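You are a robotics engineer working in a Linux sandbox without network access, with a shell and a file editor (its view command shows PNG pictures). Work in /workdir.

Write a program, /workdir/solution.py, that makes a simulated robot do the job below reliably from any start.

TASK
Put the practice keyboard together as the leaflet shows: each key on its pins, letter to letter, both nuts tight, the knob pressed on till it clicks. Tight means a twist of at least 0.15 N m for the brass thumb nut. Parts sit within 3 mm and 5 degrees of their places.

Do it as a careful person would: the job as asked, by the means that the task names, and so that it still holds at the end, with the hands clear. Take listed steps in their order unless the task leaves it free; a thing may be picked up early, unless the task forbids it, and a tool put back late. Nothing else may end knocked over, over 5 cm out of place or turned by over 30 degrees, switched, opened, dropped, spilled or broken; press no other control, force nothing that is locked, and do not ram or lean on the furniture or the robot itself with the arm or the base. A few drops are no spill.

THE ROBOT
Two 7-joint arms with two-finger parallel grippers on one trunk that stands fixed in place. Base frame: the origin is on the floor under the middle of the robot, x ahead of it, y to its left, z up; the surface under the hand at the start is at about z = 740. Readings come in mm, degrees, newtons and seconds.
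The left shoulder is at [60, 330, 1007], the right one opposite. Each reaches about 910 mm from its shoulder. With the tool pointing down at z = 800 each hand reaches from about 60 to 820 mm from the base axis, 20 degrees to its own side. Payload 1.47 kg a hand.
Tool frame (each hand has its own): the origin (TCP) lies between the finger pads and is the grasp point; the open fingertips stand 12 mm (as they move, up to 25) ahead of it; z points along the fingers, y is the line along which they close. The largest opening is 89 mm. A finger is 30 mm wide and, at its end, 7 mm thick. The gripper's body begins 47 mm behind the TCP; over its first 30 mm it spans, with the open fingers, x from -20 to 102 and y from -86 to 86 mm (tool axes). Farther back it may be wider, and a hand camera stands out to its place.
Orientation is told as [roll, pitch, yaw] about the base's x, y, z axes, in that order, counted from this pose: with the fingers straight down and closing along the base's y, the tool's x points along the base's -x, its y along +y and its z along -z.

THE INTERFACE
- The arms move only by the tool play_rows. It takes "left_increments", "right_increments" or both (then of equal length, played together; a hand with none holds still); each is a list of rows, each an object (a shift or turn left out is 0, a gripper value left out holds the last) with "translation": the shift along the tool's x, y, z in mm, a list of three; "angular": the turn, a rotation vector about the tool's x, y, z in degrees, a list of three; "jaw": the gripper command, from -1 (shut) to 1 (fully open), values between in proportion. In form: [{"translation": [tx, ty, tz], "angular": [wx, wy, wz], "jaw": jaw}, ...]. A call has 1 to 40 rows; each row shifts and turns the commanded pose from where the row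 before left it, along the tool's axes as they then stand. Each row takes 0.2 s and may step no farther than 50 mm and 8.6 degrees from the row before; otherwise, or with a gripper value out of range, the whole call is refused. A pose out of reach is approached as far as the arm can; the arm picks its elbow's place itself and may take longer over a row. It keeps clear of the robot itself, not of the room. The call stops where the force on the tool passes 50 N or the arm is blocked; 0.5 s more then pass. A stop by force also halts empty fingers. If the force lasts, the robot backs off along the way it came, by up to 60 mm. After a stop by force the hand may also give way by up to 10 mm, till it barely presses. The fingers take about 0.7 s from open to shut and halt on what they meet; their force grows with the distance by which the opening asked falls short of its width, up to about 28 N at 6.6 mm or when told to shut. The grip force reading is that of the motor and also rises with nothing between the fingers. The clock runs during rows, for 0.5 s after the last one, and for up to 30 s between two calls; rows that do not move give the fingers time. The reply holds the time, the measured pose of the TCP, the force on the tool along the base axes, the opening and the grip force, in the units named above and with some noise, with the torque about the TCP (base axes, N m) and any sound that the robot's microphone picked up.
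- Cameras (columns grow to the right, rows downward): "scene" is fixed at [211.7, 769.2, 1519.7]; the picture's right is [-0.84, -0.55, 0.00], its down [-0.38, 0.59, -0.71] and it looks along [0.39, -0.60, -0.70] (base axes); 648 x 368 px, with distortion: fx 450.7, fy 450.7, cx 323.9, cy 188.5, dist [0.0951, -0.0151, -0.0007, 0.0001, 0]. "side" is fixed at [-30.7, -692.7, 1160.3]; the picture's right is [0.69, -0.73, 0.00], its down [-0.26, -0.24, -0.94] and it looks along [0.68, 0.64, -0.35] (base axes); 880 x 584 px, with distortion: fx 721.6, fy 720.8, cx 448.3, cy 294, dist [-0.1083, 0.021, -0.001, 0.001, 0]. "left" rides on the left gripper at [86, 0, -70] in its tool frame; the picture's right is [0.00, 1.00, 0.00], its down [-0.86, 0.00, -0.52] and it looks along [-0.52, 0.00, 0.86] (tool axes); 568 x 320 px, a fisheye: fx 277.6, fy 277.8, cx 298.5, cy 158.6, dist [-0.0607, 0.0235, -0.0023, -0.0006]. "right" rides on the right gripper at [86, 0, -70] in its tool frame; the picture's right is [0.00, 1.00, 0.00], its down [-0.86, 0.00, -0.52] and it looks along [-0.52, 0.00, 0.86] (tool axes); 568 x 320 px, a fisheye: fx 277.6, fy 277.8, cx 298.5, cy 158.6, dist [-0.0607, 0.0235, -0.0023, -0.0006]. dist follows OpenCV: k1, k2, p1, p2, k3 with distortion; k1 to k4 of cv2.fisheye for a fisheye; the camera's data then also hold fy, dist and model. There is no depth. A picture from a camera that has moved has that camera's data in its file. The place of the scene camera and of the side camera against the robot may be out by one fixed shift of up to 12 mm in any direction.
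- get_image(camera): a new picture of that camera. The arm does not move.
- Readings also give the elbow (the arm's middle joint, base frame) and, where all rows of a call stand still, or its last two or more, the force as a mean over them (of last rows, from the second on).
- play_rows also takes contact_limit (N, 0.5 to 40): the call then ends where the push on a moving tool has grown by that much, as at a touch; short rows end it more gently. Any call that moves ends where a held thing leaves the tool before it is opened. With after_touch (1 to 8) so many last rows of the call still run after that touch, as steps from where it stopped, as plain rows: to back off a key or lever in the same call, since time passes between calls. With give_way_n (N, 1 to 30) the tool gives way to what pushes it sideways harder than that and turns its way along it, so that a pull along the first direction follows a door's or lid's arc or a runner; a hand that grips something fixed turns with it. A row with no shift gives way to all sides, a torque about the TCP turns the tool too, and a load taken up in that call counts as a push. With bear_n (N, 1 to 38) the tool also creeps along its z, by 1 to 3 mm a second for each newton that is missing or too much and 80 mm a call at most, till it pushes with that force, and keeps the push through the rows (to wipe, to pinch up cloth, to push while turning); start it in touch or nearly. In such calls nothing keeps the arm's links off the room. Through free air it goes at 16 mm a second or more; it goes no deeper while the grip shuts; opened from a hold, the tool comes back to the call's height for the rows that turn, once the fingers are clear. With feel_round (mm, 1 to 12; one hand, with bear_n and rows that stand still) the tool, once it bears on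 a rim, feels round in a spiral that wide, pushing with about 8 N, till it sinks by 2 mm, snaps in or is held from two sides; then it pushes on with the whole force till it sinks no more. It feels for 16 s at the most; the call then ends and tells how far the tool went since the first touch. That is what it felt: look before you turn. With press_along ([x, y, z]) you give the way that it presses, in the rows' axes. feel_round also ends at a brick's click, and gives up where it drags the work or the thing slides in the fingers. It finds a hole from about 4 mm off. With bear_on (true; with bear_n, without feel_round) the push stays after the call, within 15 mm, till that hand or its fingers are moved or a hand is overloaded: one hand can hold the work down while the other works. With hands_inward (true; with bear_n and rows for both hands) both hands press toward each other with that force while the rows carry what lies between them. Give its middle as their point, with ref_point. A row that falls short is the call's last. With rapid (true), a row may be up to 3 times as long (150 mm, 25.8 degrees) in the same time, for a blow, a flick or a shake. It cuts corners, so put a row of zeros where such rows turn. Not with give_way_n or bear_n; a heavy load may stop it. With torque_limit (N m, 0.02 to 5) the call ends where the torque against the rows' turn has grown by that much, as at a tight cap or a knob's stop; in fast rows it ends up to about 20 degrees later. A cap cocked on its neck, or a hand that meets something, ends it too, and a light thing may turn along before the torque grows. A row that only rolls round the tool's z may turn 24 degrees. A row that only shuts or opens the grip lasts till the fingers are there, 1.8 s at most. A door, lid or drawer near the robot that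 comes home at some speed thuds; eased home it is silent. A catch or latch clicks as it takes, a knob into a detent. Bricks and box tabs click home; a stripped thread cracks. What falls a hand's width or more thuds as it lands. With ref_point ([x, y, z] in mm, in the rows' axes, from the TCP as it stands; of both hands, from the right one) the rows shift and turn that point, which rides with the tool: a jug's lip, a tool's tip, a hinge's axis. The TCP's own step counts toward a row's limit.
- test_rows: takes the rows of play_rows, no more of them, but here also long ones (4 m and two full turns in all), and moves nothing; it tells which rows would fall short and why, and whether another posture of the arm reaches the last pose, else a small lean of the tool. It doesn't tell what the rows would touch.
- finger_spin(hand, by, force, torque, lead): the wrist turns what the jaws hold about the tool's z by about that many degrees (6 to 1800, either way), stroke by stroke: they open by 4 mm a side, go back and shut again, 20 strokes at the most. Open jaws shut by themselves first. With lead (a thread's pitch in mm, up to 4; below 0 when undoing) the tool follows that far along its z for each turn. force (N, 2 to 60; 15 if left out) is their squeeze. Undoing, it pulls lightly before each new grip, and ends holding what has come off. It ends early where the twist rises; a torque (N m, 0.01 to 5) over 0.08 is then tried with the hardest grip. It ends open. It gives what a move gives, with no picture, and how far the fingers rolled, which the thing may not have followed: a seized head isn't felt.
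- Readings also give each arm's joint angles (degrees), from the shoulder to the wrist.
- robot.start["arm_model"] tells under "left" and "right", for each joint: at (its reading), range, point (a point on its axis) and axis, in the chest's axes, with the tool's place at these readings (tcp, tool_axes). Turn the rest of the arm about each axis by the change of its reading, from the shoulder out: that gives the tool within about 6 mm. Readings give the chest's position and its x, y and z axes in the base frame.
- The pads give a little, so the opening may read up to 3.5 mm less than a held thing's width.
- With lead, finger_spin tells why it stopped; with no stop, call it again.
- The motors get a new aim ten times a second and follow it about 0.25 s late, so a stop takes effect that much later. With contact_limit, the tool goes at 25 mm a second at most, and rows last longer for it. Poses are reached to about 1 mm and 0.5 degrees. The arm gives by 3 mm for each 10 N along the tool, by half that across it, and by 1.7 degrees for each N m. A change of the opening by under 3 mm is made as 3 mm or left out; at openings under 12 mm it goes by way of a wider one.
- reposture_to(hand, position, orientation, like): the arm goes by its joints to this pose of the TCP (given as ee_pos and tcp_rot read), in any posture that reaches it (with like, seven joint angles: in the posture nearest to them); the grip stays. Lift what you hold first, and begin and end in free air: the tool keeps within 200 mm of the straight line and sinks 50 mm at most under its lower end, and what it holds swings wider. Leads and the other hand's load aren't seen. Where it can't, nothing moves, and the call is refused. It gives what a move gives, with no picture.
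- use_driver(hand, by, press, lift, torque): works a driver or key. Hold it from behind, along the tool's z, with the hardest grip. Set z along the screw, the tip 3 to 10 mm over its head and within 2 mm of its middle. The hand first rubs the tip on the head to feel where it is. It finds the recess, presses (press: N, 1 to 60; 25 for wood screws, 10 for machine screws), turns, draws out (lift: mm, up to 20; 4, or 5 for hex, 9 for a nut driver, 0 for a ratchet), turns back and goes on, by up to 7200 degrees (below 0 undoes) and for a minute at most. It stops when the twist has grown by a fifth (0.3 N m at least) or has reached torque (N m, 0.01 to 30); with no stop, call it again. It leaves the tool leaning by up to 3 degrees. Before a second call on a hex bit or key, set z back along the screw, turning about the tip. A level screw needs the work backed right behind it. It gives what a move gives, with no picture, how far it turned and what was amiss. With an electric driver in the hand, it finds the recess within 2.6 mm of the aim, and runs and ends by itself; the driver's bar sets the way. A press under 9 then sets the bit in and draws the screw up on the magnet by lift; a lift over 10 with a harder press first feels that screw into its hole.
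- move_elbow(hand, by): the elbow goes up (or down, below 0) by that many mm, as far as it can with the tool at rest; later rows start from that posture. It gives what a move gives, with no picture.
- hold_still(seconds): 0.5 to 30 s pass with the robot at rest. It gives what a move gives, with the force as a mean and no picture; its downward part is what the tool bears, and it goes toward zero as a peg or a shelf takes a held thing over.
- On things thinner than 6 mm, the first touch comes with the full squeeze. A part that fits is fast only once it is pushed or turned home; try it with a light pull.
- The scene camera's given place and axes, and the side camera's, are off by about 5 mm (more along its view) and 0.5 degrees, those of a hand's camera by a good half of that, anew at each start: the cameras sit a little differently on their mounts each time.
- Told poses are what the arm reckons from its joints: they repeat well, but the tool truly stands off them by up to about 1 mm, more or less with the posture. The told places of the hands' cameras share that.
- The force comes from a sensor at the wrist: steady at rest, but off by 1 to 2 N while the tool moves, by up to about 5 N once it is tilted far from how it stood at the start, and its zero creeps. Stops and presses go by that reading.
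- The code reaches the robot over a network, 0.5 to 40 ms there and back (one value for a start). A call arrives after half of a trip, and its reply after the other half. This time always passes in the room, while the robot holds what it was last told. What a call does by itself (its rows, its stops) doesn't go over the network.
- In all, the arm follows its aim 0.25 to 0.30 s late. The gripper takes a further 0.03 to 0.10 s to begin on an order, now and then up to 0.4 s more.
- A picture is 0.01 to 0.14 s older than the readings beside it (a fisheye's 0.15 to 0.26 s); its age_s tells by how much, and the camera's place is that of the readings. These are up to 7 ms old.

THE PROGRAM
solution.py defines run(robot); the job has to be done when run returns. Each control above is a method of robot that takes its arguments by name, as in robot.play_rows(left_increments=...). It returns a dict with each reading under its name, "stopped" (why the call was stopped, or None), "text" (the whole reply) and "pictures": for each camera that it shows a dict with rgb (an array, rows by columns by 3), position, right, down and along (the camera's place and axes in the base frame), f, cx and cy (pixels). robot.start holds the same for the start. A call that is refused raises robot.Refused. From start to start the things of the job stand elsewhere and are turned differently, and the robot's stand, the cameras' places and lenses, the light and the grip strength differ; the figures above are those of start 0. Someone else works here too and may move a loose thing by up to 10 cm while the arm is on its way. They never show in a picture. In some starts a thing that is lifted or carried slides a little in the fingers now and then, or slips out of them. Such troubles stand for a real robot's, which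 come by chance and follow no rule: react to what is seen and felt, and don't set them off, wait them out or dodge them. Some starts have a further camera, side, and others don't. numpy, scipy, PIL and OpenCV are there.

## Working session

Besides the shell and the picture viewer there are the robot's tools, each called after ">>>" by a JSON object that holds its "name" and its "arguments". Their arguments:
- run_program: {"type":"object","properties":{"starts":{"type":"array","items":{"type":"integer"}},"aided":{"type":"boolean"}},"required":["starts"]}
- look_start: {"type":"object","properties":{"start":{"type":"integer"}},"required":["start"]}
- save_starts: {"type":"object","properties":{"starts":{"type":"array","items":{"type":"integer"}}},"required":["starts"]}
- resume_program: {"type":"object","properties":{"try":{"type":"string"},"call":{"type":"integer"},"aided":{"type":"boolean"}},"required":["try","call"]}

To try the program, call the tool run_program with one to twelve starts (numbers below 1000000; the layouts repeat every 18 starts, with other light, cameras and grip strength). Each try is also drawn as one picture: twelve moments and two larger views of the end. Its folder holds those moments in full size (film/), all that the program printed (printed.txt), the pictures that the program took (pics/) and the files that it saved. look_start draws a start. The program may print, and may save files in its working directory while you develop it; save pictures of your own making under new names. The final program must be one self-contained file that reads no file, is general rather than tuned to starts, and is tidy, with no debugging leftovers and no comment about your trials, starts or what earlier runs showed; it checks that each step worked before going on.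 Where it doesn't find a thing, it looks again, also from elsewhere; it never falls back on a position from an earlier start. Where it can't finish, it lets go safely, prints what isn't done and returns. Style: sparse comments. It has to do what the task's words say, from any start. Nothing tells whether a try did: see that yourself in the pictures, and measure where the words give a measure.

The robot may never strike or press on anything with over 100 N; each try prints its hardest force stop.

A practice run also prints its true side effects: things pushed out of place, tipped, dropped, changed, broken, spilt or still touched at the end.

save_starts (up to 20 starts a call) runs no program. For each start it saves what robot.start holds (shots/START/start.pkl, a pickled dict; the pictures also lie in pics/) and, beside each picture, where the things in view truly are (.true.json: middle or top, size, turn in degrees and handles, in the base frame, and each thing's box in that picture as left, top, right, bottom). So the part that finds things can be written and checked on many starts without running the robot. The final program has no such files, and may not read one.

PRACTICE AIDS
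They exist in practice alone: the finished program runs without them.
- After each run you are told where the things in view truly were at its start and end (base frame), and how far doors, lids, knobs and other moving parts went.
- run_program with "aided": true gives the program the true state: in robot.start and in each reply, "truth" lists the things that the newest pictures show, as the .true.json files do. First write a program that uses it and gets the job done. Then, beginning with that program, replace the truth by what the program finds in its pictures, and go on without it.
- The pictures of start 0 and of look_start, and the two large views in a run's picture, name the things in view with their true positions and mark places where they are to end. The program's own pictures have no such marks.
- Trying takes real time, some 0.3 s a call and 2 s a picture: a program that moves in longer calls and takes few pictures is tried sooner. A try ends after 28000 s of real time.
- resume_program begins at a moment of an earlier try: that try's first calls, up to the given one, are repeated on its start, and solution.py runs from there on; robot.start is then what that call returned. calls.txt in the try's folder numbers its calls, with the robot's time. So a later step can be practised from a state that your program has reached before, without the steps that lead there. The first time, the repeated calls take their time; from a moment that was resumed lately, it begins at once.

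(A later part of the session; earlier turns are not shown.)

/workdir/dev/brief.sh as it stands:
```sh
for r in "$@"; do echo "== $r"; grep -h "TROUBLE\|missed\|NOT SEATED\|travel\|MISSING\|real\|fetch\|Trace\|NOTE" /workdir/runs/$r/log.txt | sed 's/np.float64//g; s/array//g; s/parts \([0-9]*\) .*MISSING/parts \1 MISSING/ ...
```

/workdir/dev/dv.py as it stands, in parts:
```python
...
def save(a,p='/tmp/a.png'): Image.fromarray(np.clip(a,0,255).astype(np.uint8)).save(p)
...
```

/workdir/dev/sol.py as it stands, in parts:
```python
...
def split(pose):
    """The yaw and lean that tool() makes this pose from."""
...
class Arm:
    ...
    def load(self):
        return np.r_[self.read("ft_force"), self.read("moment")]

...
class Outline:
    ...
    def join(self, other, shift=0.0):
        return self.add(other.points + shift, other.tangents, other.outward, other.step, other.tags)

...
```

View /tmp/a.png

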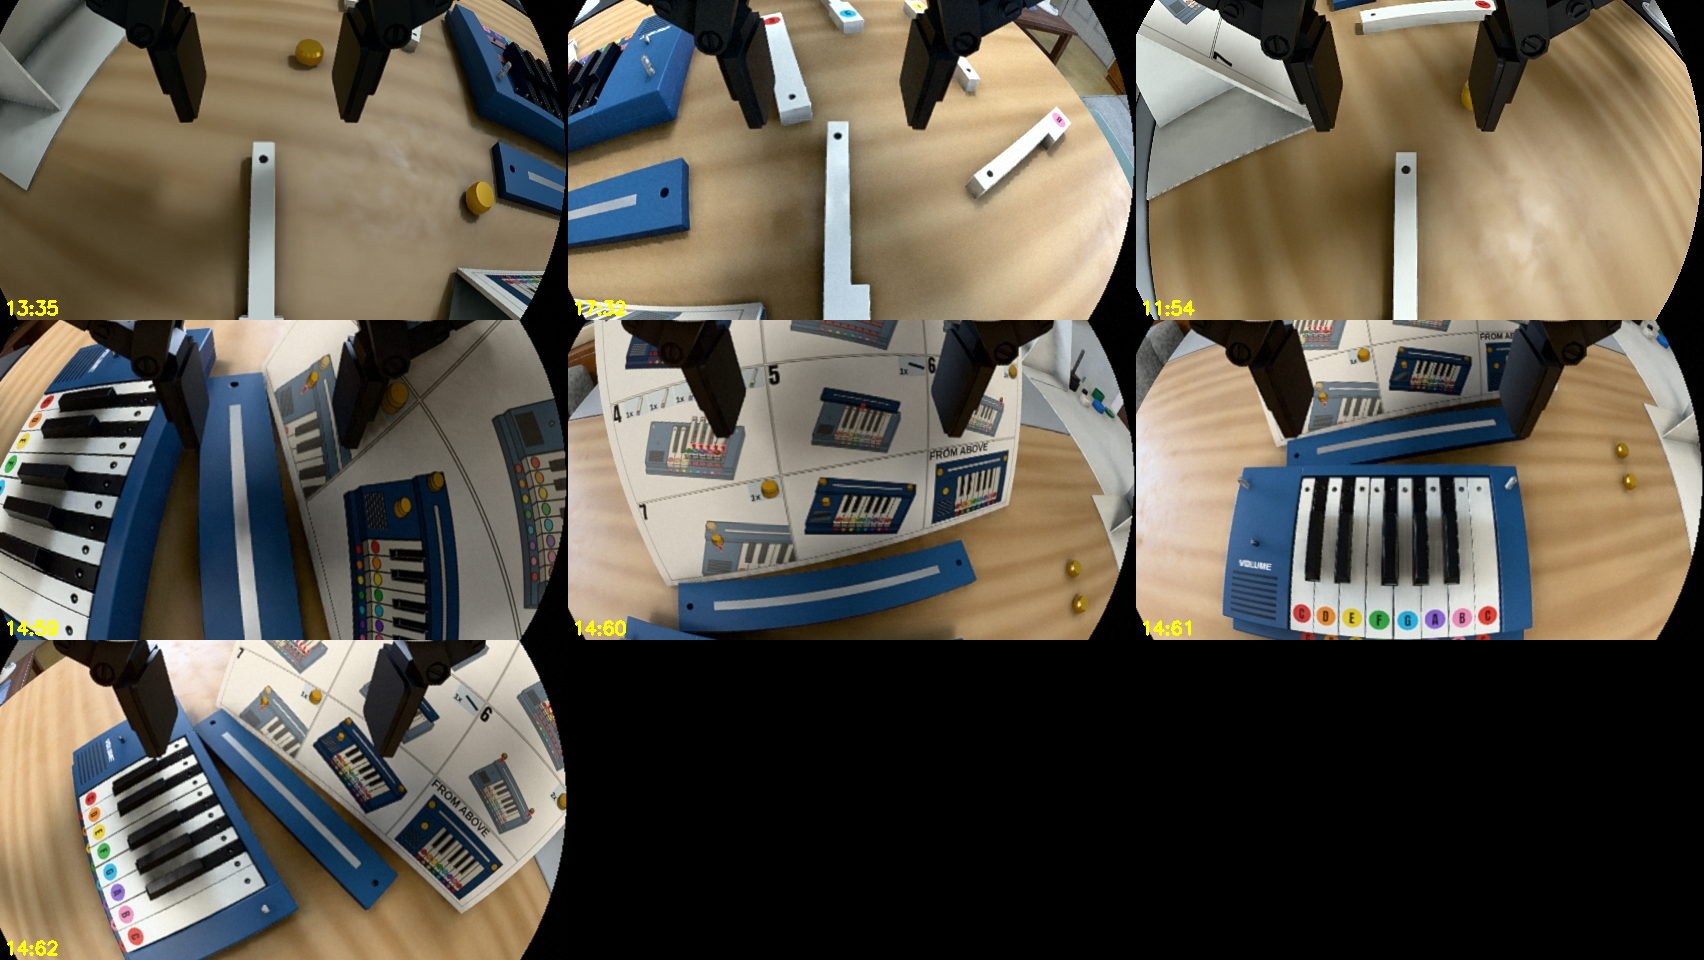

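```bash
cd /workdir/runs; sed 's/np.float64//g; s/array//g' 013_start15/log.txt | sed -n '/^\[46[0-9] /,$p' | cut -c1-230; sed -n '474,518p' 013_start15/mycalls.txt | cut -c1-330
```

```text
[462 711] down 0.1 [-0.12 -0.79 -0.08 -0.    0.   -0.28] [ 0.7   1.1  -1.2  -0.17  0.05 -0.08]
[467 717] view 67 left
[467 717] base [ 0.01 -0.02  0.34 -0.    0.   -0.13] 316 70 0 0.99 [0.04 0.03 0.02]
[467 717] seated top panel [-0.04 -1.12 -0.23  0.35 -0.02  0.2 ] 1.7 211 0.76 dot 0
[467 717] checkpoint 467
[467 717] plan nut [ 605.87 -187.05  749.1 ] right 25 39.7
[471 724] view 68 right
[471 724] take nut ((0.87), ([-0.44,  0.38, -0.19, -0.  ,  0.  , -0.1 ])) ((0.54), ([-2.84,  0.39,  0.01,  0.  , -0.  ,  0.1 ]))
[474 728] gripped 0.0 23.2 [-2.83  0.49 -6.49  0.1  -0.7  -0.07]
[478 732] view 69 right
[478 732] held [ 0.67  0.02 -0.96 -0.   -0.02  0.  ] 27 0.64 dot 0 23.2
[478 732] base [0. 0. 0. 0. 0. 0.] 0 0 0 0.0 [3. 3. 1.]
[478 732] base [0. 0. 0. 0. 0. 0.] 0 0 0 0.0 [3. 3. 1.]
[478 732] base [ 0.07 -0.4   0.    0.   -0.    0.44] 0 0 113 1.0 [0.21 0.04 0.04]
[478 732] stud [-2.    0.34] 25 0.78125
[483 737] down 9.1 [-0.11 -0.61 -9.11 -0.1  -0.3  -0.12] [-0.1  -0.7   2.7   0.05  0.05  0.  ]
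[483 737] TROUBLE the nut slipped [639.1 -46.2 836.2]
[483 737] checkpoint 483
[485 741] TROUBLE the right arm was stopped: stopped in row 2 (right hand): the held thing left the tool; the commanded pose is now the measured one [646.3 -50.9 869.2]
[485 741] checkpoint 485
[490 745] view 70 right
[493 748] view 71 right
[496 752] view 72 right
[496 752] parts 3 knob[840. 462.]0.95 nut[ 364. -229.]0.95 nut[639. -46.]0.82 
[496 752] checkpoint 496
[496 752] plan nut [ 363.7  -228.7   749.13] right 11 39.7
[499 757] view 73 right
[499 757] take nut ((0.86), ([-0.36, -0.48, -0.09,  0.  , -0.  , -0.37])) ((0.52), ([-2.5 , -0.36,  0.  ,  0.  , -0.  ,  0.24]))
[502 761] gripped 0.0 23.5 [-0.28  0.21  0.24  0.   -0.1   0.19]
[506 767] view 74 right
[506 767] held [ 0.35  0.08 -0.37 -0.   -0.02  0.  ] 29 0.78 dot 0 23.5
[506 767] base [0. 0. 0. 0. 0. 0.] 0 0 0 0.0 [3. 3. 1.]
[506 767] base [0. 0. 0. 0. 0. 0.] 0 0 0 0.0 [3. 3. 1.]
[506 767] base [-0.11  0.07  0.    0.   -0.   -0.16] 0 0 80 0.99 [0.16 0.04 0.05]
[506 767] stud [-2.56  0.36] 16 0.5161290322580645
[509 769] TROUBLE the right arm fell short [638.1 -45.6 841.8]
[509 769] checkpoint 509
[512 776] TROUBLE the right arm fell short [ 579.3 -121.2  777. ]
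[512 776] checkpoint 512
[515 783] laid 2.740568747671774 23.2
[518 788] real 1684.8891048431396 cpu 52.384538701
474 728.1 play_rows {'right_increments': 1} [608.4, -186.8, 775.3] [-0.1, -0.7, -14.4] [-0.3, 0.3, 3.1] [0.0, -0.01, 0.01] 23.2 27.6 [-40.8, 69.2, 75.3, 100.0, -71.9, 72.6, -111.7] [304.2, -474.1, 1098.9] the right forearm leant on something, up to 34 N | hardest press of base, trunk or arm so far: 34 N
475 729.1 play_rows {'right_increments': 2} [605.6, -185.9, 780.8] [-0.2, -0.1, -14.3] [0.2, 0.2, -0.1] [-0.03, 0.02, 0.0] 23.2 27.8 [-40.9, 68.6, 75.8, 100.2, -70.7, 73.4, -112.0] [303.0, -473.1, 1101.8] the right forearm leant on something, up to 31 N | hardest press of base, trunk or arm so far: 34 N
476 731.2 play_rows {'right_increments': 7} [639.5, -44.8, 852.9] [-0.1, -0.5, 0.1] [0.3, 0.3, -0.4] [-0.04, 0.03, 0.0] 23.2 27.8 [-14.6, 68.6, 76.8, 73.8, -66.2, 84.0, -124.6] [341.0, -350.0, 1102.9] the right forearm leant on something, up to 11 N | hardest press of base, trunk or arm so far: 34 N
477 732.2 hold_still {'seconds': 0.5}  hardest press of base, trunk or arm so far: 34 N
478 732.2 get_image {'camera': 'right'}  taken
479 733.1 play_rows {'right_increments': 1} [638.4, -44.6, 843.3] [-0.2, -0.5, 0.1] [-0.1, 0.2, -0.2] [-0.03, -0.04, 0.02] 23.2 27.7 [-14.8, 69.1, 76.2, 74.6, -66.5, 83.0, -124.2] [341.9, -352.0, 1100.2] hardest press of base, trunk or arm so far: 34 N
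480 733.9 play_rows {'right_increments': 1} [639.0, -45.3, 844.3] [0.1, -1.0, 0.4] [0.0, -0.3, -0.5] [0.05, -0.01, 0.01] 23.2 27.6 [-15.4, 68.9, 76.4, 75.5, -66.8, 82.3, -124.3] [341.0, -355.0, 1100.9] hardest press of base, trunk or arm so far: 34 N
481 734.6 play_rows {'right_increments': 1} [638.8, -45.3, 844.0] [-0.2, -0.5, 0.4] [0.0, -0.1, -0.7] [0.03, -0.02, 0.01] 23.2 27.9 [-14.9, 69.0, 76.2, 74.7, -66.5, 83.0, -124.6] [342.1, -352.2, 1099.9] hardest press of base, trunk or arm so far: 34 N
482 735.3 play_rows {'right_increments': 1} [638.6, -46.0, 843.1] [0.1, -1.0, 0.4] [-0.2, -0.6, -0.3] [0.09, -0.04, 0.01] 23.2 28.0 [-15.5, 68.9, 76.3, 75.6, -66.8, 82.2, -124.2] [340.9, -354.9, 1100.9] hardest press of base, trunk or arm so far: 34 N
483 737.2 play_rows {'right_increments': 9, 'contact_limit': 3} [639.1, -46.2, 836.2] [0.1, -1.0, 0.4] [-0.1, -0.7, 2.7] [0.05, 0.05, 0.0] 19.6 27.6 [-15.4, 69.3, 75.7, 75.8, -67.0, 81.5, -124.2] [342.0, -355.0, 1097.9] hardest press of base, trunk or arm so far: 34 N | stopped in row 7 (right hand): the force on the tool change
484 738.3 hold_still {'seconds': 0.5}  hardest press of base, trunk or arm so far: 34 N
485 740.8 play_rows {'right_increments': 9} [646.3, -50.9, 869.2] [0.2, -1.0, 0.5] [-0.4, 0.8, 0.8] [-0.09, -0.06, 0.01] 0.0 22.7 [-14.7, 66.9, 76.5, 72.4, -64.6, 84.3, -126.6] [337.9, -350.0, 1111.2] hardest press of base, trunk or arm so far: 34 N | stopped in row 2 (right hand): the held thing left the tool; the commanded pos
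486 741.9 hold_still {'seconds': 0.5}  hardest press of base, trunk or arm so far: 34 N
487 742.8 play_rows {'right_increments': 1} [646.2, -50.8, 868.9] [0.1, -1.0, 0.4] [-0.3, 0.0, -0.1] [0.01, -0.05, 0.01] 10.1 0.1 [-14.6, 66.9, 76.4, 72.3, -64.5, 84.3, -126.5] [337.9, -350.0, 1111.2] hardest press of base, trunk or arm so far: 34 N
488 744.4 play_rows {'right_increments': 4} [665.0, -50.8, 936.8] [0.1, 6.1, -0.1] [-0.3, -0.1, 0.3] [0.03, -0.05, 0.0] 88.8 0.0 [4.1, 67.4, 72.5, 37.1, -58.7, 102.7, -139.6] [332.0, -260.0, 1105.2] hardest press of base, trunk or arm so far: 34 N
489 745.4 hold_still {'seconds': 0.5}  hardest press of base, trunk or arm so far: 34 N
490 745.4 get_image {'camera': 'right'}  taken
491 747.4 play_rows {'right_increments': 6} [524.6, -51.9, 937.6] [0.0, 5.7, 0.3] [0.1, 0.0, 0.4] [0.01, -0.01, 0.01] 88.8 0.0 [-27.8, 58.1, 88.7, 92.7, -53.0, 90.0, -116.5] [305.1, -399.8, 1160.9] hardest press of base, trunk or arm so far: 34 N
492 748.4 hold_still {'seconds': 0.5}  hardest press of base, trunk or arm so far: 34 N
493 748.4 get_image {'camera': 'right'}  taken
494 751.4 play_rows {'right_increments': 12} [590.6, -5.8, 938.0] [-0.2, 6.0, -59.9] [-0.3, 0.3, 0.2] [-0.02, -0.04, 0.0] 88.8 0.1 [-13.7, 55.8, 74.4, 75.7, -47.5, 83.2, -65.0] [315.2, -340.0, 1160.0] hardest press of base, trunk or arm so far: 34 N
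495 752.4 hold_still {'seconds': 0.5}  hardest press of base, trunk or arm so far: 34 N
496 752.4 get_image {'camera': 'right'}  taken
497 756.4 play_rows {'right_increments': 10} [363.7, -228.8, 828.1] [0.0, -0.1, -30.5] [0.3, 0.2, -0.1] [-0.01, 0.02, 0.02] 59.6 0.1 [-85.2, 59.3, 103.0, 152.1, -64.1, 69.0, -83.8] [131.1, -571.1, 1166.9] hardest press of base, trunk or arm so far: 34 N
498 757.4 hold_still {'seconds': 0.5}  hardest press of base, trunk or arm so far: 34 N
499 757.4 get_image {'camera': 'right'}  taken
500 758.5 play_rows {'right_increments': 2} [363.4, -229.1, 785.9] [-0.1, -0.1, -30.5] [0.0, -0.4, 0.4] [0.07, 0.0, 0.01] 39.5 0.0 [-81.4, 57.8, 93.3, 153.1, -71.4, 63.2, -81.3] [149.1, -565.9, 1166.1] hardest press of base, trunk or arm so far: 34 N
501 760.0 play_rows {'right_increments': 5, 'contact_limit': 4} [363.5, -228.9, 768.7] [0.0, -0.1, -31.1] [0.2, 0.0, 0.5] [0.0, 0.02, 0.02] 39.5 0.0 [-79.2, 57.4, 89.1, 153.0, -74.7, 60.9, -79.5] [158.0, -563.1, 1164.1] hardest press of base, trunk or arm so far: 34 N
502 761.2 play_rows {'right_increments': 1} [363.5, -228.9, 768.7] [0.0, -0.1, -31.1] [0.1, 0.0, 0.8] [0.01, -0.01, 0.02] 23.5 28.0 [-79.3, 57.4, 89.1, 153.0, -74.7, 60.9, -79.5] [158.0, -563.1, 1164.1] hardest press of base, trunk or arm so far: 34 N
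503 762.1 play_rows {'right_increments': 2} [363.4, -229.2, 780.7] [0.0, -0.1, -31.1] [0.3, -0.7, -0.4] [0.12, 0.04, 0.0] 23.5 27.9 [-80.8, 57.4, 92.0, 153.1, -72.3, 62.2, -80.5] [150.9, -563.9, 1165.9] hardest press of base, trunk or arm so far: 34 N
504 765.8 play_rows {'right_increments': 15} [638.9, -45.3, 847.5] [-0.2, -0.2, -29.8] [-0.2, 0.2, 0.2] [-0.02, -0.03, 0.01] 23.5 28.2 [-13.2, 64.8, 70.6, 74.2, -60.3, 80.1, -96.2] [337.0, -344.0, 1116.2] hardest press of base, trunk or arm so far: 34 N
505 766.8 hold_still {'seconds': 0.5}  hardest press of base, trunk or arm so far: 34 N
506 766.8 get_image {'camera': 'right'}  taken
507 767.6 play_rows {'right_increments': 1} [638.0, -45.5, 841.9] [-0.1, -0.2, -29.7] [-1.7, -1.1, 6.4] [-0.03, 0.09, 0.02] 23.5 28.1 [-13.4, 65.1, 70.2, 74.8, -60.5, 79.4, -96.1] [336.9, -345.0, 1114.1] hardest press of base, trunk or arm so far: 34 N
508 768.4 play_rows {'right_increments': 1} [638.1, -45.6, 841.8] [0.2, 0.1, -29.8] [-4.4, -3.2, 12.5] [-0.12, 0.14, -0.02] 23.5 28.0 [-13.7, 65.2, 70.3, 74.9, -60.3, 79.1, -96.2] [337.2, -347.0, 1114.2] hardest press of base, trunk or arm so far: 34 N
509 769.4 hold_still {'seconds': 0.5}  hardest press of base, trunk or arm so far: 34 N
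510 770.4 hold_still {'seconds': 0.5}  hardest press of base, trunk or arm so far: 34 N
511 775.4 play_rows {'right_increments': 10} [579.4, -121.1, 777.1] [0.0, 0.0, -30.3] [0.1, 0.0, -0.3] [0.02, 0.01, 0.01] 23.2 28.0 [-32.8, 63.0, 70.8, 101.8, -65.4, 67.7, -90.3] [313.1, -433.9, 1124.0] hardest press of base, trunk or arm so far: 34 N
512 776.4 hold_still {'seconds': 0.5}  hardest press of base, trunk or arm so far: 34 N
513 777.5 hold_still {'seconds': 0.5}  hardest press of base, trunk or arm so far: 34 N
514 780.3 play_rows {'right_increments': 3} [577.8, -119.9, 785.7] [0.1, -0.1, -29.8] [0.2, -0.1, -0.3] [0.03, 0.03, 0.02] 23.2 28.2 [-33.1, 62.0, 71.4, 102.2, -64.6, 67.9, -90.8] [310.1, -433.9, 1129.9] hardest press of base, trunk or arm so far: 34 N
515 783.1 play_rows {'right_increments': 10, 'contact_limit': 2} [578.1, -119.8, 768.6] [0.1, -0.1, -29.8] [0.4, -0.1, 0.2] [0.02, 0.01, 0.01] 23.2 27.1 [-32.3, 63.1, 69.5, 102.2, -65.8, 66.3, -90.3] [314.0, -432.9, 1123.1] hardest press of base, trunk or arm so far: 34 N | stopped in row 10 (right hand): the force on the tool c
516 784.0 play_rows {'right_increments': 1} [578.0, -119.8, 768.5] [0.1, -0.1, -29.8] [0.1, 0.0, 0.1] [0.0, 0.01, 0.02] 37.5 0.2 [-32.3, 63.1, 69.5, 102.2, -65.8, 66.3, -90.3] [314.0, -432.9, 1123.1] hardest press of base, trunk or arm so far: 34 N
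517 785.5 play_rows {'right_increments': 1} [578.0, -119.8, 807.7] [0.1, -0.1, -29.8] [-0.4, -0.2, 0.2] [0.04, -0.07, 0.01] 37.5 0.0 [-33.6, 59.6, 72.8, 102.0, -61.9, 69.1, -91.8] [305.2, -433.0, 1141.9] hardest press of base, trunk or arm so far: 34 N
518 788.5 play_rows {'right_increments': 12} [319.2, -340.0, 1088.4] [0.0, -0.3, -28.1] [0.4, -0.6, -0.2] [0.11, 0.05, 0.0] 37.5 0.1 [-103.0, 68.0, 144.0, 128.8, -35.9, 110.4, -104.3] [32.1, -586.1, 1156.0] hardest press of base, trunk or arm so far: 34 N
```

```bash
cd /workdir/runs; grep -l "leant\|hardest press" */mycalls.txt; grep -n "leant" */mycalls.txt | cut -c1-300; sed -n '466,474p' 013_start15/mycalls.txt | cut -c1-300
```

```text
013_start15/mycalls.txt
013_start15/mycalls.txt:472:472 725.6 play_rows {'right_increments': 2} [604.8, -185.9, 784.8] [-0.2, -0.1, -14.4] [1.4, -0.9, 0.3] [0.12, 0.22, 0.01] 40.0 0.0 [-41.0, 67.7, 75.8, 100.5, -70.0, 73.2, -112.0] [302.1, -473.0, 1106.1] the right forearm leant on something, up to 8 N
013_start15/mycalls.txt:473:473 727.2 play_rows {'right_increments': 5, 'contact_limit': 4} [608.3, -185.2, 775.7] [0.0, -0.8, -14.3] [0.3, 0.2, 0.6] [-0.02, 0.03, 0.01] 40.0 0.0 [-40.8, 69.2, 75.4, 100.2, -71.9, 72.5, -111.6] [304.2, -474.1, 1098.9] the right forearm leant on something, up to 34 N 
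013_start15/mycalls.txt:474:474 728.1 play_rows {'right_increments': 1} [608.4, -186.8, 775.3] [-0.1, -0.7, -14.4] [-0.3, 0.3, 3.1] [0.0, -0.01, 0.01] 23.2 27.6 [-40.8, 69.2, 75.3, 100.0, -71.9, 72.6, -111.7] [304.2, -474.1, 1098.9] the right forearm leant on something, up to 34 N | hardest press of
013_start15/mycalls.txt:475:475 729.1 play_rows {'right_increments': 2} [605.6, -185.9, 780.8] [-0.2, -0.1, -14.3] [0.2, 0.2, -0.1] [-0.03, 0.02, 0.0] 23.2 27.8 [-40.9, 68.6, 75.8, 100.2, -70.7, 73.4, -112.0] [303.0, -473.1, 1101.8] the right forearm leant on something, up to 31 N | hardest press of
013_start15/mycalls.txt:476:476 731.2 play_rows {'right_increments': 7} [639.5, -44.8, 852.9] [-0.1, -0.5, 0.1] [0.3, 0.3, -0.4] [-0.04, 0.03, 0.0] 23.2 27.8 [-14.6, 68.6, 76.8, 73.8, -66.2, 84.0, -124.6] [341.0, -350.0, 1102.9] the right forearm leant on something, up to 11 N | hardest press of bas
466 717.3 hold_still {'seconds': 0.5}  
467 717.3 get_image {'camera': 'left'}  taken
468 720.3 play_rows {'left_increments': 11} [319.9, 340.4, 1087.8] [-0.1, -0.3, 27.8] [0.6, 1.3, -0.5] [-0.21, 0.09, 0.01] 80.4 0.0 [-19.6, -43.8, 10.8, 132.7, 7.4, 90.2, -163.9] [-93.0, 265.0, 1253.9] 
469 723.5 play_rows {'right_increments': 12} [605.6, -186.1, 827.9] [-0.4, 0.0, -14.0] [0.2, -0.2, 0.1] [0.05, 0.02, 0.01] 59.9 0.1 [-41.9, 65.4, 80.1, 99.2, -66.9, 77.6, -113.5] [296.0, -472.0, 1121.1] 
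470 724.5 hold_still {'seconds': 0.5}  
471 724.5 get_image {'camera': 'right'}  taken
472 725.6 play_rows {'right_increments': 2} [604.8, -185.9, 784.8] [-0.2, -0.1, -14.4] [1.4, -0.9, 0.3] [0.12, 0.22, 0.01] 40.0 0.0 [-41.0, 67.7, 75.8, 100.5, -70.0, 73.2, -112.0] [302.1, -473.0, 1106.1] the right forearm leant on something, up to 8 N
473 727.2 play_rows {'right_increments': 5, 'contact_limit': 4} [608.3, -185.2, 775.7] [0.0, -0.8, -14.3] [0.3, 0.2, 0.6] [-0.02, 0.03, 0.01] 40.0 0.0 [-40.8, 69.2, 75.4, 100.2, -71.9, 72.5, -111.6] [304.2, -474.1, 1098.9] the right forearm leant on something, up to 34 N | hardest press of base, tru
474 728.1 play_rows {'right_increments': 1} [608.4, -186.8, 775.3] [-0.1, -0.7, -14.4] [-0.3, 0.3, 3.1] [0.0, -0.01, 0.01] 23.2 27.6 [-40.8, 69.2, 75.3, 100.0, -71.9, 72.6, -111.7] [304.2, -474.1, 1098.9] the right forearm leant on something, up to 34 N | hardest press of base, trunk or arm so far: 
```

View /workdir/runs/013_start15/film.png

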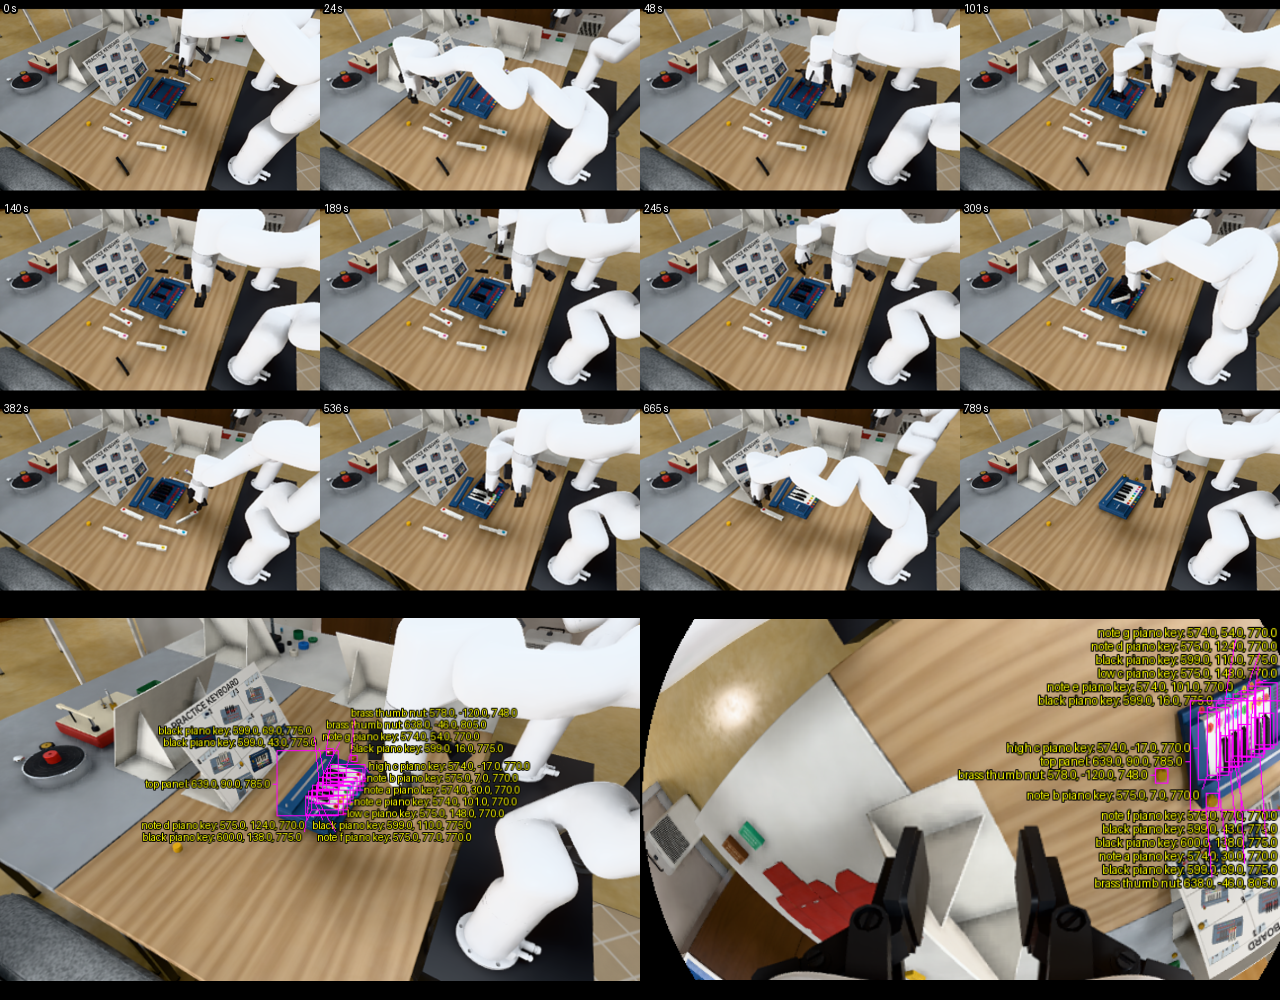

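```bash
cd /workdir/runs; cat > /tmp/sw.py <<'E'
import re,sys,numpy as np
from scipy.spatial.transform import Rotation as R
for run in sys.argv[1:]:
    out={'left':[], 'right':[]}
    for l in open(f'/workdir/runs/{run}/mycalls.txt'):
        m=re.match(r"(\d+) (\S+) play_rows \{'(left|right)_inc.*?\} (.*)",l)
        if not m: continue
        v=re.findall(r'\[([^\]]*)\]',m.group(4))
        if len(v)<6: continue
        p,r,_,_,j,e=[np.array(eval(x)) for x in v[:6]]
        side=1 if m.group(3)=='left' else -1
        z=(R.from_euler('xyz',r,degrees=True).as_matrix()@np.diag([-1,1,-1]))[:,2]
        S=np.array([60,330*side,1007.]); W=p-246.9*z
        a=(W-S)/np.linalg.norm(W-S); u=np.array([0,0,1.])-a[2]*a; u/=np.linalg.norm(u); o=np.cross(u,a)*side
        d=e-S; sw=np.degrees(np.arctan2(d@o,d@u))
        bearing=np.degrees(np.arctan2(p[1]-S[1],p[0]-S[0]))
        out[m.group(3)].append((int(m.group(1)),sw,e[2],j[6]))
    for k,v in out.items():
        v=np.array(v); print(run,k,'swivel',' '.join(f'{x:.0f}' for x in v[::max(1,len(v)//22),1]),'| min z',v[:,2].min(), 'range',v[:,1].min().round(),v[:,1].max().round())
E
python3 /tmp/sw.py 013_start*; python3 -c "
import pickle;s=pickle.load(open('/workdir/shots/15/start.pkl','rb'));print(s['arm_model']['right'])"
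```

```text
013_start11 left swivel -5 -24 -1 8 -11 8 9 -13 4 8 7 10 10 -7 10 10 32 36 31 32 27 5 -23 | min z 1061.0 range -52.0 50.0
013_start11 right swivel 46 -41 -1 -3 -3 -4 8 -1 -2 3 3 2 -26 2 2 2 -1 -4 2 2 2 2 -3 28 45 45 | min z 1100.1 range -41.0 58.0
013_start12 left swivel 0 30 6 22 51 33 34 34 10 -8 -11 -59 -13 -58 -45 -21 -14 -27 -28 -29 -30 -70 -18 | min z 1044.2 range -70.0 51.0
013_start12 right swivel 20 -3 -6 -16 -4 -4 -1 -0 13 2 3 3 3 3 8 8 8 7 6 2 -8 -8 -9 -9 -9 3 3 3 3 27 -25 -27 -28 -28 -27 -13 -13 -13 -12 27 | min z 1070.0 range -28.0 27.0
013_start13 left swivel 0 -3 -9 -10 10 -14 -14 -14 17 17 17 17 -4 -11 -12 2 14 14 12 -9 -9 -11 -12 1 2 2 7 7 8 7 -2 | min z 1129.8 range -14.0 17.0
013_start13 right swivel 46 -38 0 -2 -3 19 20 21 -3 -3 20 20 20 17 17 23 23 21 41 13 31 31 -9 | min z 1108.1 range -38.0 46.0
013_start14 left swivel -7 -27 -16 -22 -16 -13 -18 -7 -3 -1 -3 1 -17 1 -46 -33 2 1 -13 10 -12 30 2 -12 | min z 1077.9 range -60.0 46.0
013_start14 right swivel 13 1 8 25 25 24 27 -30 -39 -13 -31 -54 -61 -41 -21 -20 -21 -20 -21 -4 20 27 -12 19 | min z 1049.8 range -61.0 67.0
013_start15 left swivel 0 11 27 15 3 14 15 15 15 15 -4 24 13 26 7 20 21 -2 13 18 31 10 32 18 26 | min z 1102.0 range -23.0 32.0
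013_start15 right swivel 46 -1 -6 11 -15 8 4 30 32 6 25 29 24 16 14 60 58 23 58 66 67 60 58 59 | min z 1097.9 range -41.0 70.0
013_start16 left swivel 24 40 -10 1 -10 -25 22 24 24 30 -0 12 13 14 -22 -19 14 12 15 3 -67 -59 -17 -18 | min z 1068.1 range -67.0 56.0
013_start16 right swivel 46 -34 -1 -2 5 6 -19 6 5 -19 7 8 2 19 19 19 13 39 40 39 39 40 44 44 26 0 5 | min z 1124.9 range -40.0 53.0
013_start17 left swivel -3 -7 -13 8 -22 -29 -22 -0 20 22 1 0 -0 -0 0 1 -0 -0 -0 -0 0 10 -9 14 8 7 -7 14 8 6 -8 13 9 5 -9 10 | min z 1125.9 range -29.0 22.0
013_start17 right swivel 45 -38 0 1 1 24 24 24 -8 -10 17 18 19 -10 21 44 47 50 51 44 16 16 48 48 47 | min z 1068.0 range -38.0 56.0
013_start9 left swivel -5 21 -30 8 -1 6 8 32 30 35 37 -2 36 8 35 28 24 29 16 15 14 14 14 | min z 1097.1 range -38.0 48.0
013_start9 right swivel 20 -23 -12 -12 -11 -17 -12 -50 -12 -13 -45 -12 -13 -5 -5 -4 -19 11 10 14 14 2 6 26 -0 9 | min z 1086.1 range -50.0 32.0
{'at': [81.66, -29.01, -46.35, 114.38, -20.58, 86.78, -139.66], 'range': [[-175.0, 175.0], [-116.0, 118.0], [-175.0, 175.0], [-3.0, 181.0], [-175.0, 175.0], [-95.0, 178.0], [-175.0, 175.0]], 'point': [[60.0, -330.0, 0.0], [60.0, -330.0, 0.0], [39.4, -470.6, 256.2], [81.6, -444.8, 273.8], [362.9, -241.5, 327.0], [362.9, -241.5, 327.0], [420.8, -192.3, 230.1]], 'axis': [[0.0, 0.0, 1.0], [-0.9894, 0.1451, 0.0], [-0.0704, -0.4799, 0.8745], [-0.5911, 0.7262, 0.351], [0.7609, 0.6465, -0.0561], [-0.6475, 0.7621, 0.0], [0.0001, 0.0001, -1.0]], 'slides': [False, False, False, False, False, False, False], 'tcp': [420.8, -192.3, 80.3], 'tool_axes': [[-1.0, -0.0002, -0.0001], [-0.0002, 1.0, 0.0001], [0.0001, 0.0001, -1.0]]}
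```

```bash
cd /workdir; ls shots/15/pics; python3 - <<'E'
from PIL import Image
import glob
ims=[Image.open(f) for f in sorted(glob.glob('/workdir/shots/15/pics/*.png'))]
W=sum(i.width for i in ims[:2]); 
c=Image.new('RGB',(1540,920))
x=y=0
for f in sorted(glob.glob('/workdir/shots/15/pics/*.png')):
    i=Image.open(f)
    pos={'left':(0,0),'right':(570,0),'scene':(0,330),'side':(655,330)}[f.split('_')[-1][:-4]]
    c.paste(i,pos)
c.save('/tmp/a.png')
E
```

```text
000_left.json
000_left.png
000_left.true.json
000_right.json
000_right.png
000_right.true.json
000_scene.json
000_scene.png
000_scene.true.json
000_side.json
000_side.png
000_side.true.json
```

View /tmp/a.png

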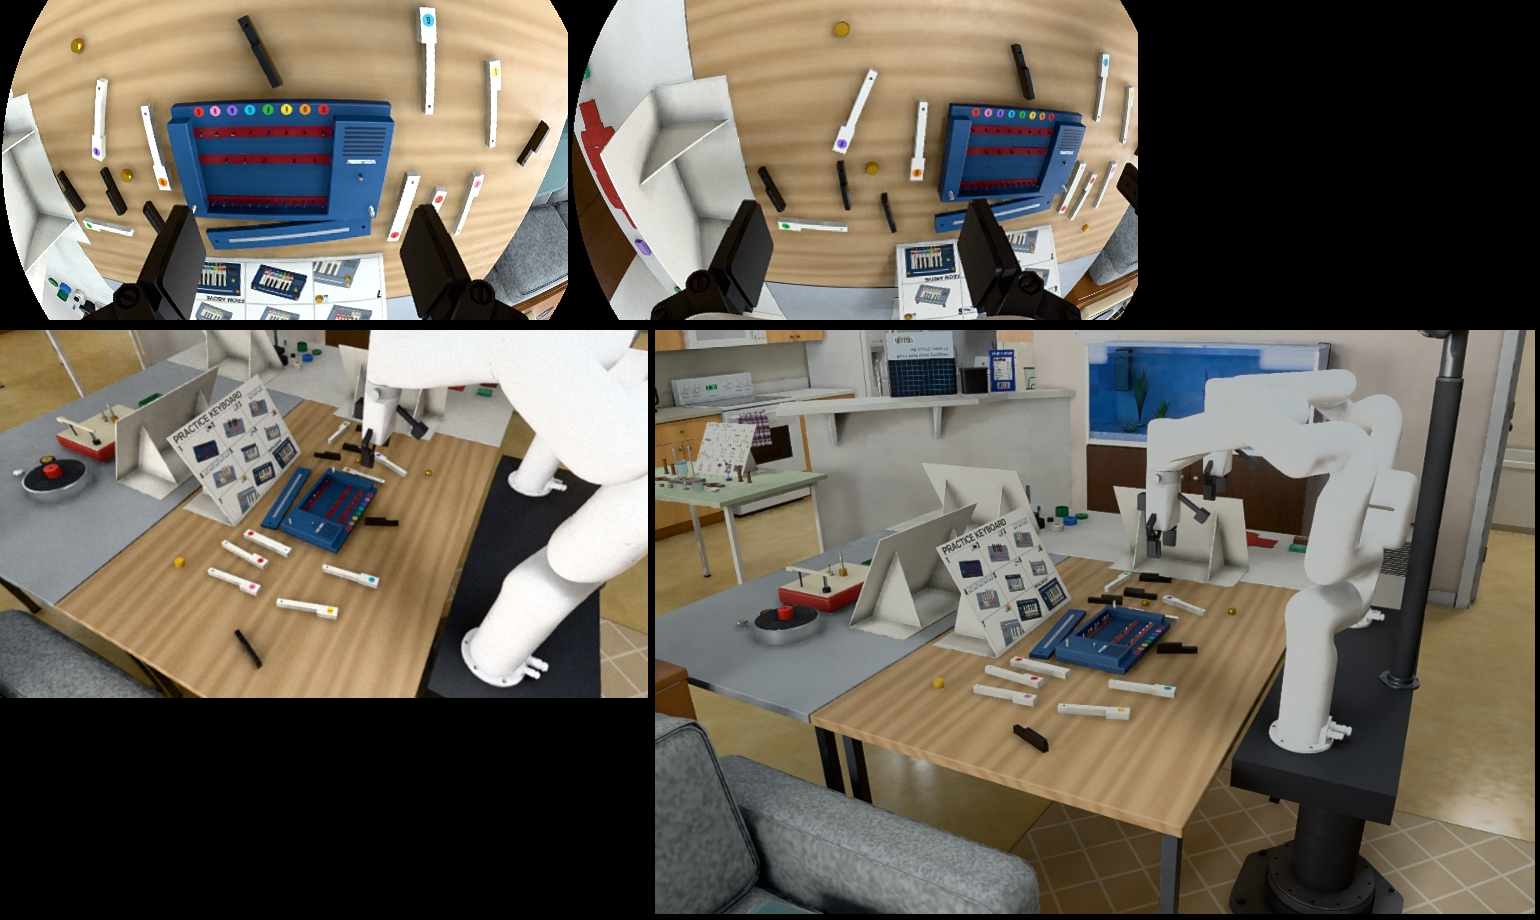

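```bash
cd /workdir/runs; f(){ sed 's/np.float64//g; s/array//g' $1/log.txt | awk -v a=$2 -v b=$3 '{n=substr($1,2)+0} n>=a && n<=b' | grep -v "view\|checkpoint\|base \[0. 0." | cut -c1-200; echo; }; f 013_start15 170 262; f 013_start12 180 270; f 013_start16 160 190
```

```text
[171 287] laid 2.6815341979233844 13.2
[173 289] plan low C [386.5   71.13 748.  ] left 21 38.5
[176 296] take low C ((0.92), ([ 0.47,  0.24, -0.21, -0.  ,  0.  , -0.18]))
[179 299] gripped 0.0 22.7 [-0.36 -1.05  1.33  0.1  -0.2  -0.28]
[184 312] held [-0.31 -0.11  1.58 -0.06  0.25  0.11] 76 0.93 dot 21 22.4
[184 312] base [ 0.88  0.15 -0.14  0.    0.   -0.35] 126 70 0 0.96 [0.06 0.04 0.02]
[189 319] down 2.9 [-0.22 -0.13 -2.89  0.2  -0.1  -0.08] [ 0.1   1.4   0.4  -0.2   0.02  0.01]
[195 324] down 2.7 [-0.17 -0.23 -2.7   0.2  -0.1  -0.08] [ 0.4   1.4   0.7  -0.19  0.07  0.01]
[199 328] down 2.6 [-0.17 -0.13 -2.6  -0.2   0.1  -0.08] [ 0.2   1.5   0.6  -0.2   0.05  0.01]
[205 333] down 2.6 [-0.17 -0.33 -2.6  -0.2   0.2   0.02] [ 0.3   1.1   0.4  -0.2   0.04  0.  ]
[211 338] down 3.3 [ 0.73  0.67 -3.3  -0.2   0.2   0.02] [ 0.4   1.2   0.   -0.2   0.07  0.02]
[217 343] down 2.7 [ 0.14 -0.39 -2.7  -0.2   0.2  -0.18] [ 0.8   0.8   0.3  -0.22  0.08 -0.07]
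[223 348] down 2.5 [-0.36  0.04 -2.49 -0.2   0.3  -0.28] [ 0.3   1.4   0.1  -0.21  0.04  0.02]
[228 352] down 2.7 [-0.57  0.17 -2.69 -0.2   0.2   0.02] [ 1.    1.1   0.3  -0.17  0.05  0.01]
[229 353] TROUBLE the low C did not go down [528.5 147.1 808. ]
[232 361] laid 2.4957151556176322 22.4
[243 374] parts 3 D[ 552. -107.]0.99 E[472. 427.]0.98 A[ 498. -214.]0.97 G[420. 287.]0.97 low C[387. 170.]0.97 F[ 754. -314.]0.97 B[678. 445.]0.97 high C[674. 297.]0.97 knob[840. 462.]0.95 nut[ 364. -
[243 374] plan low C [386.86 169.6  748.06] left 9 38.5
[246 383] take low C ((0.94), ([ 0.31, -0.46,  0.2 ,  0.  ,  0.  , -0.19]))
[249 386] gripped 0.0 22.4 [-0.23 -0.56  0.5  -0.2  -0.1  -0.21]
[253 392] held [-1.02 -0.03  1.86 -0.03  0.81 -0.25] 75 0.9 dot 22 22.4
[253 392] base [-0.02 -0.1  -0.21  0.    0.   -0.01] 127 69 0 0.96 [0.06 0.04 0.02]
[256 397] down 1.9 [-0.02 -0.5  -1.87 -0.1  -0.    0.06] [ 0.5   0.8   0.5  -0.12  0.05  0.01]
[261 401] base [ 0.1   0.3  -0.19 -0.    0.    0.03] 126 70 0 0.98 [0.06 0.05 0.02]
[261 401] seated low C [ 0.59 -0.3   0.   -0.18  0.06 -0.05] 0.8 138 0.94 dot 22
[261 401] plan D [ 552.09 -106.51  747.96] left 30 38.5

[181 296] take low C ((0.97), ([ 0.97, -1.03,  0.2 , -0.  ,  0.  ,  0.04]))
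[184 299] gripped 0.0 22.4 [ 0.76 -0.49  1.23  0.    0.1  -0.06]
[188 305] held [-0.4  -0.32  0.29 -0.04  0.25  0.33] 61 0.84 dot 23 22.4
[188 305] base [ 0.04  0.18 -0.04  0.    0.   -0.05] 125 70 0 0.96 [0.06 0.05 0.02]
[193 311] down 2.4 [ 0.04  0.19 -2.4  -0.    0.3   0.05] [-0.1   0.5   0.5  -0.02  0.01  0.  ]
[199 316] down 2.6 [-0.61 -0.7  -2.6  -0.    0.3   0.05] [ 0.5   0.4   0.5  -0.02 -0.02  0.  ]
[205 321] down 2.4 [ 0.19  0.19 -2.4  -0.1   0.2   0.15] [ 0.3   0.3   0.   -0.03  0.01  0.02]
[211 326] down 2.8 [-0.32 -0.31 -2.8  -0.    0.1   0.15] [ 0.3  -0.5   0.4  -0.03  0.   -0.1 ]
[217 331] down 2.6 [ 0.09 -0.31 -2.6   0.1  -0.3  -0.05] [ 0.   -0.1   0.4   0.01  0.02 -0.01]
[223 336] down 2.5 [-0.5  -0.57 -2.5  -0.1   0.1  -0.05] [ 0.1   0.2   0.2  -0.01 -0.01 -0.02]
[229 342] down 2.6 [-0.31  0.45 -2.6  -0.1   0.1   0.15] [0.   0.2  0.3  0.01 0.   0.06]
[235 346] down 3.9 [-0.81  0.5  -3.9  -0.2  -0.2  -0.05] [ 3.2  -0.3   0.9  -0.04 -0.12 -0.07]
[241 352] down 2.6 [-0.32  0.31 -2.6   0.   -0.4   0.28] [ 0.1   0.2   0.4  -0.01  0.03  0.03]
[242 352] TROUBLE the low C did not go down [578.8 248.  807.9]
[245 360] laid 3.2987645837443997 22.4
[256 371] parts 3 A[578. -65.]0.98 E[575. 505.]0.98 G[575. 449.]0.98 high C[658. 388.]0.98 F[693. -15.]0.97 D[ 706. -147.]0.97 knob[730. 457.]0.96 low C[484. 359.]0.92 B[851. 448.]0.90 top panel[768. 
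[256 371] plan low C [483.73 359.37 748.2 ] left 27 38.5
[259 382] take low C ((0.97), ([-0.29,  0.03,  0.04, -0.  ,  0.  , -0.01]))
[262 385] gripped 0.0 22.4 [ 0.67  0.19  0.07  0.    0.1  -0.11]
[266 391] held [-0.38 -0.16  0.22  0.01  0.29  0.13] 62 0.78 dot 13 22.4
[266 391] base [ 0.31 -0.05  0.12  0.    0.   -0.04] 127 70 0 0.97 [0.07 0.05 0.02]

[160 268] plan low C [434.87 288.5  748.  ] left 7 38.5
[163 275] take low C ((0.91), ([-1.72, -0.78,  0.57,  0.  ,  0.  ,  0.32]))
[166 279] gripped 0.0 22.4 [ 0.74  0.68  0.5  -0.   -0.2  -0.18]
[170 284] held [-0.47 -0.19  0.36 -0.    0.32  0.12] 51 0.8 dot 24 22.4
[170 284] base [-0.59  0.28  0.05  0.    0.    0.02] 126 70 0 0.98 [0.07 0.05 0.02]
[175 290] down 2.2 [-0.39 -0.51 -2.16 -0.1  -0.   -0.27] [0.   0.2  0.3  0.   0.04 0.  ]
[180 295] down 2.1 [-0.24 -0.   -2.06 -0.1  -0.   -0.07] [ 1.   -0.7   0.2   0.06  0.11 -0.08]
[186 300] down 2.0 [ 0.07 -0.2  -1.97 -0.1  -0.   -0.27] [ 0.6   0.2   0.3  -0.01  0.05 -0.01]
```

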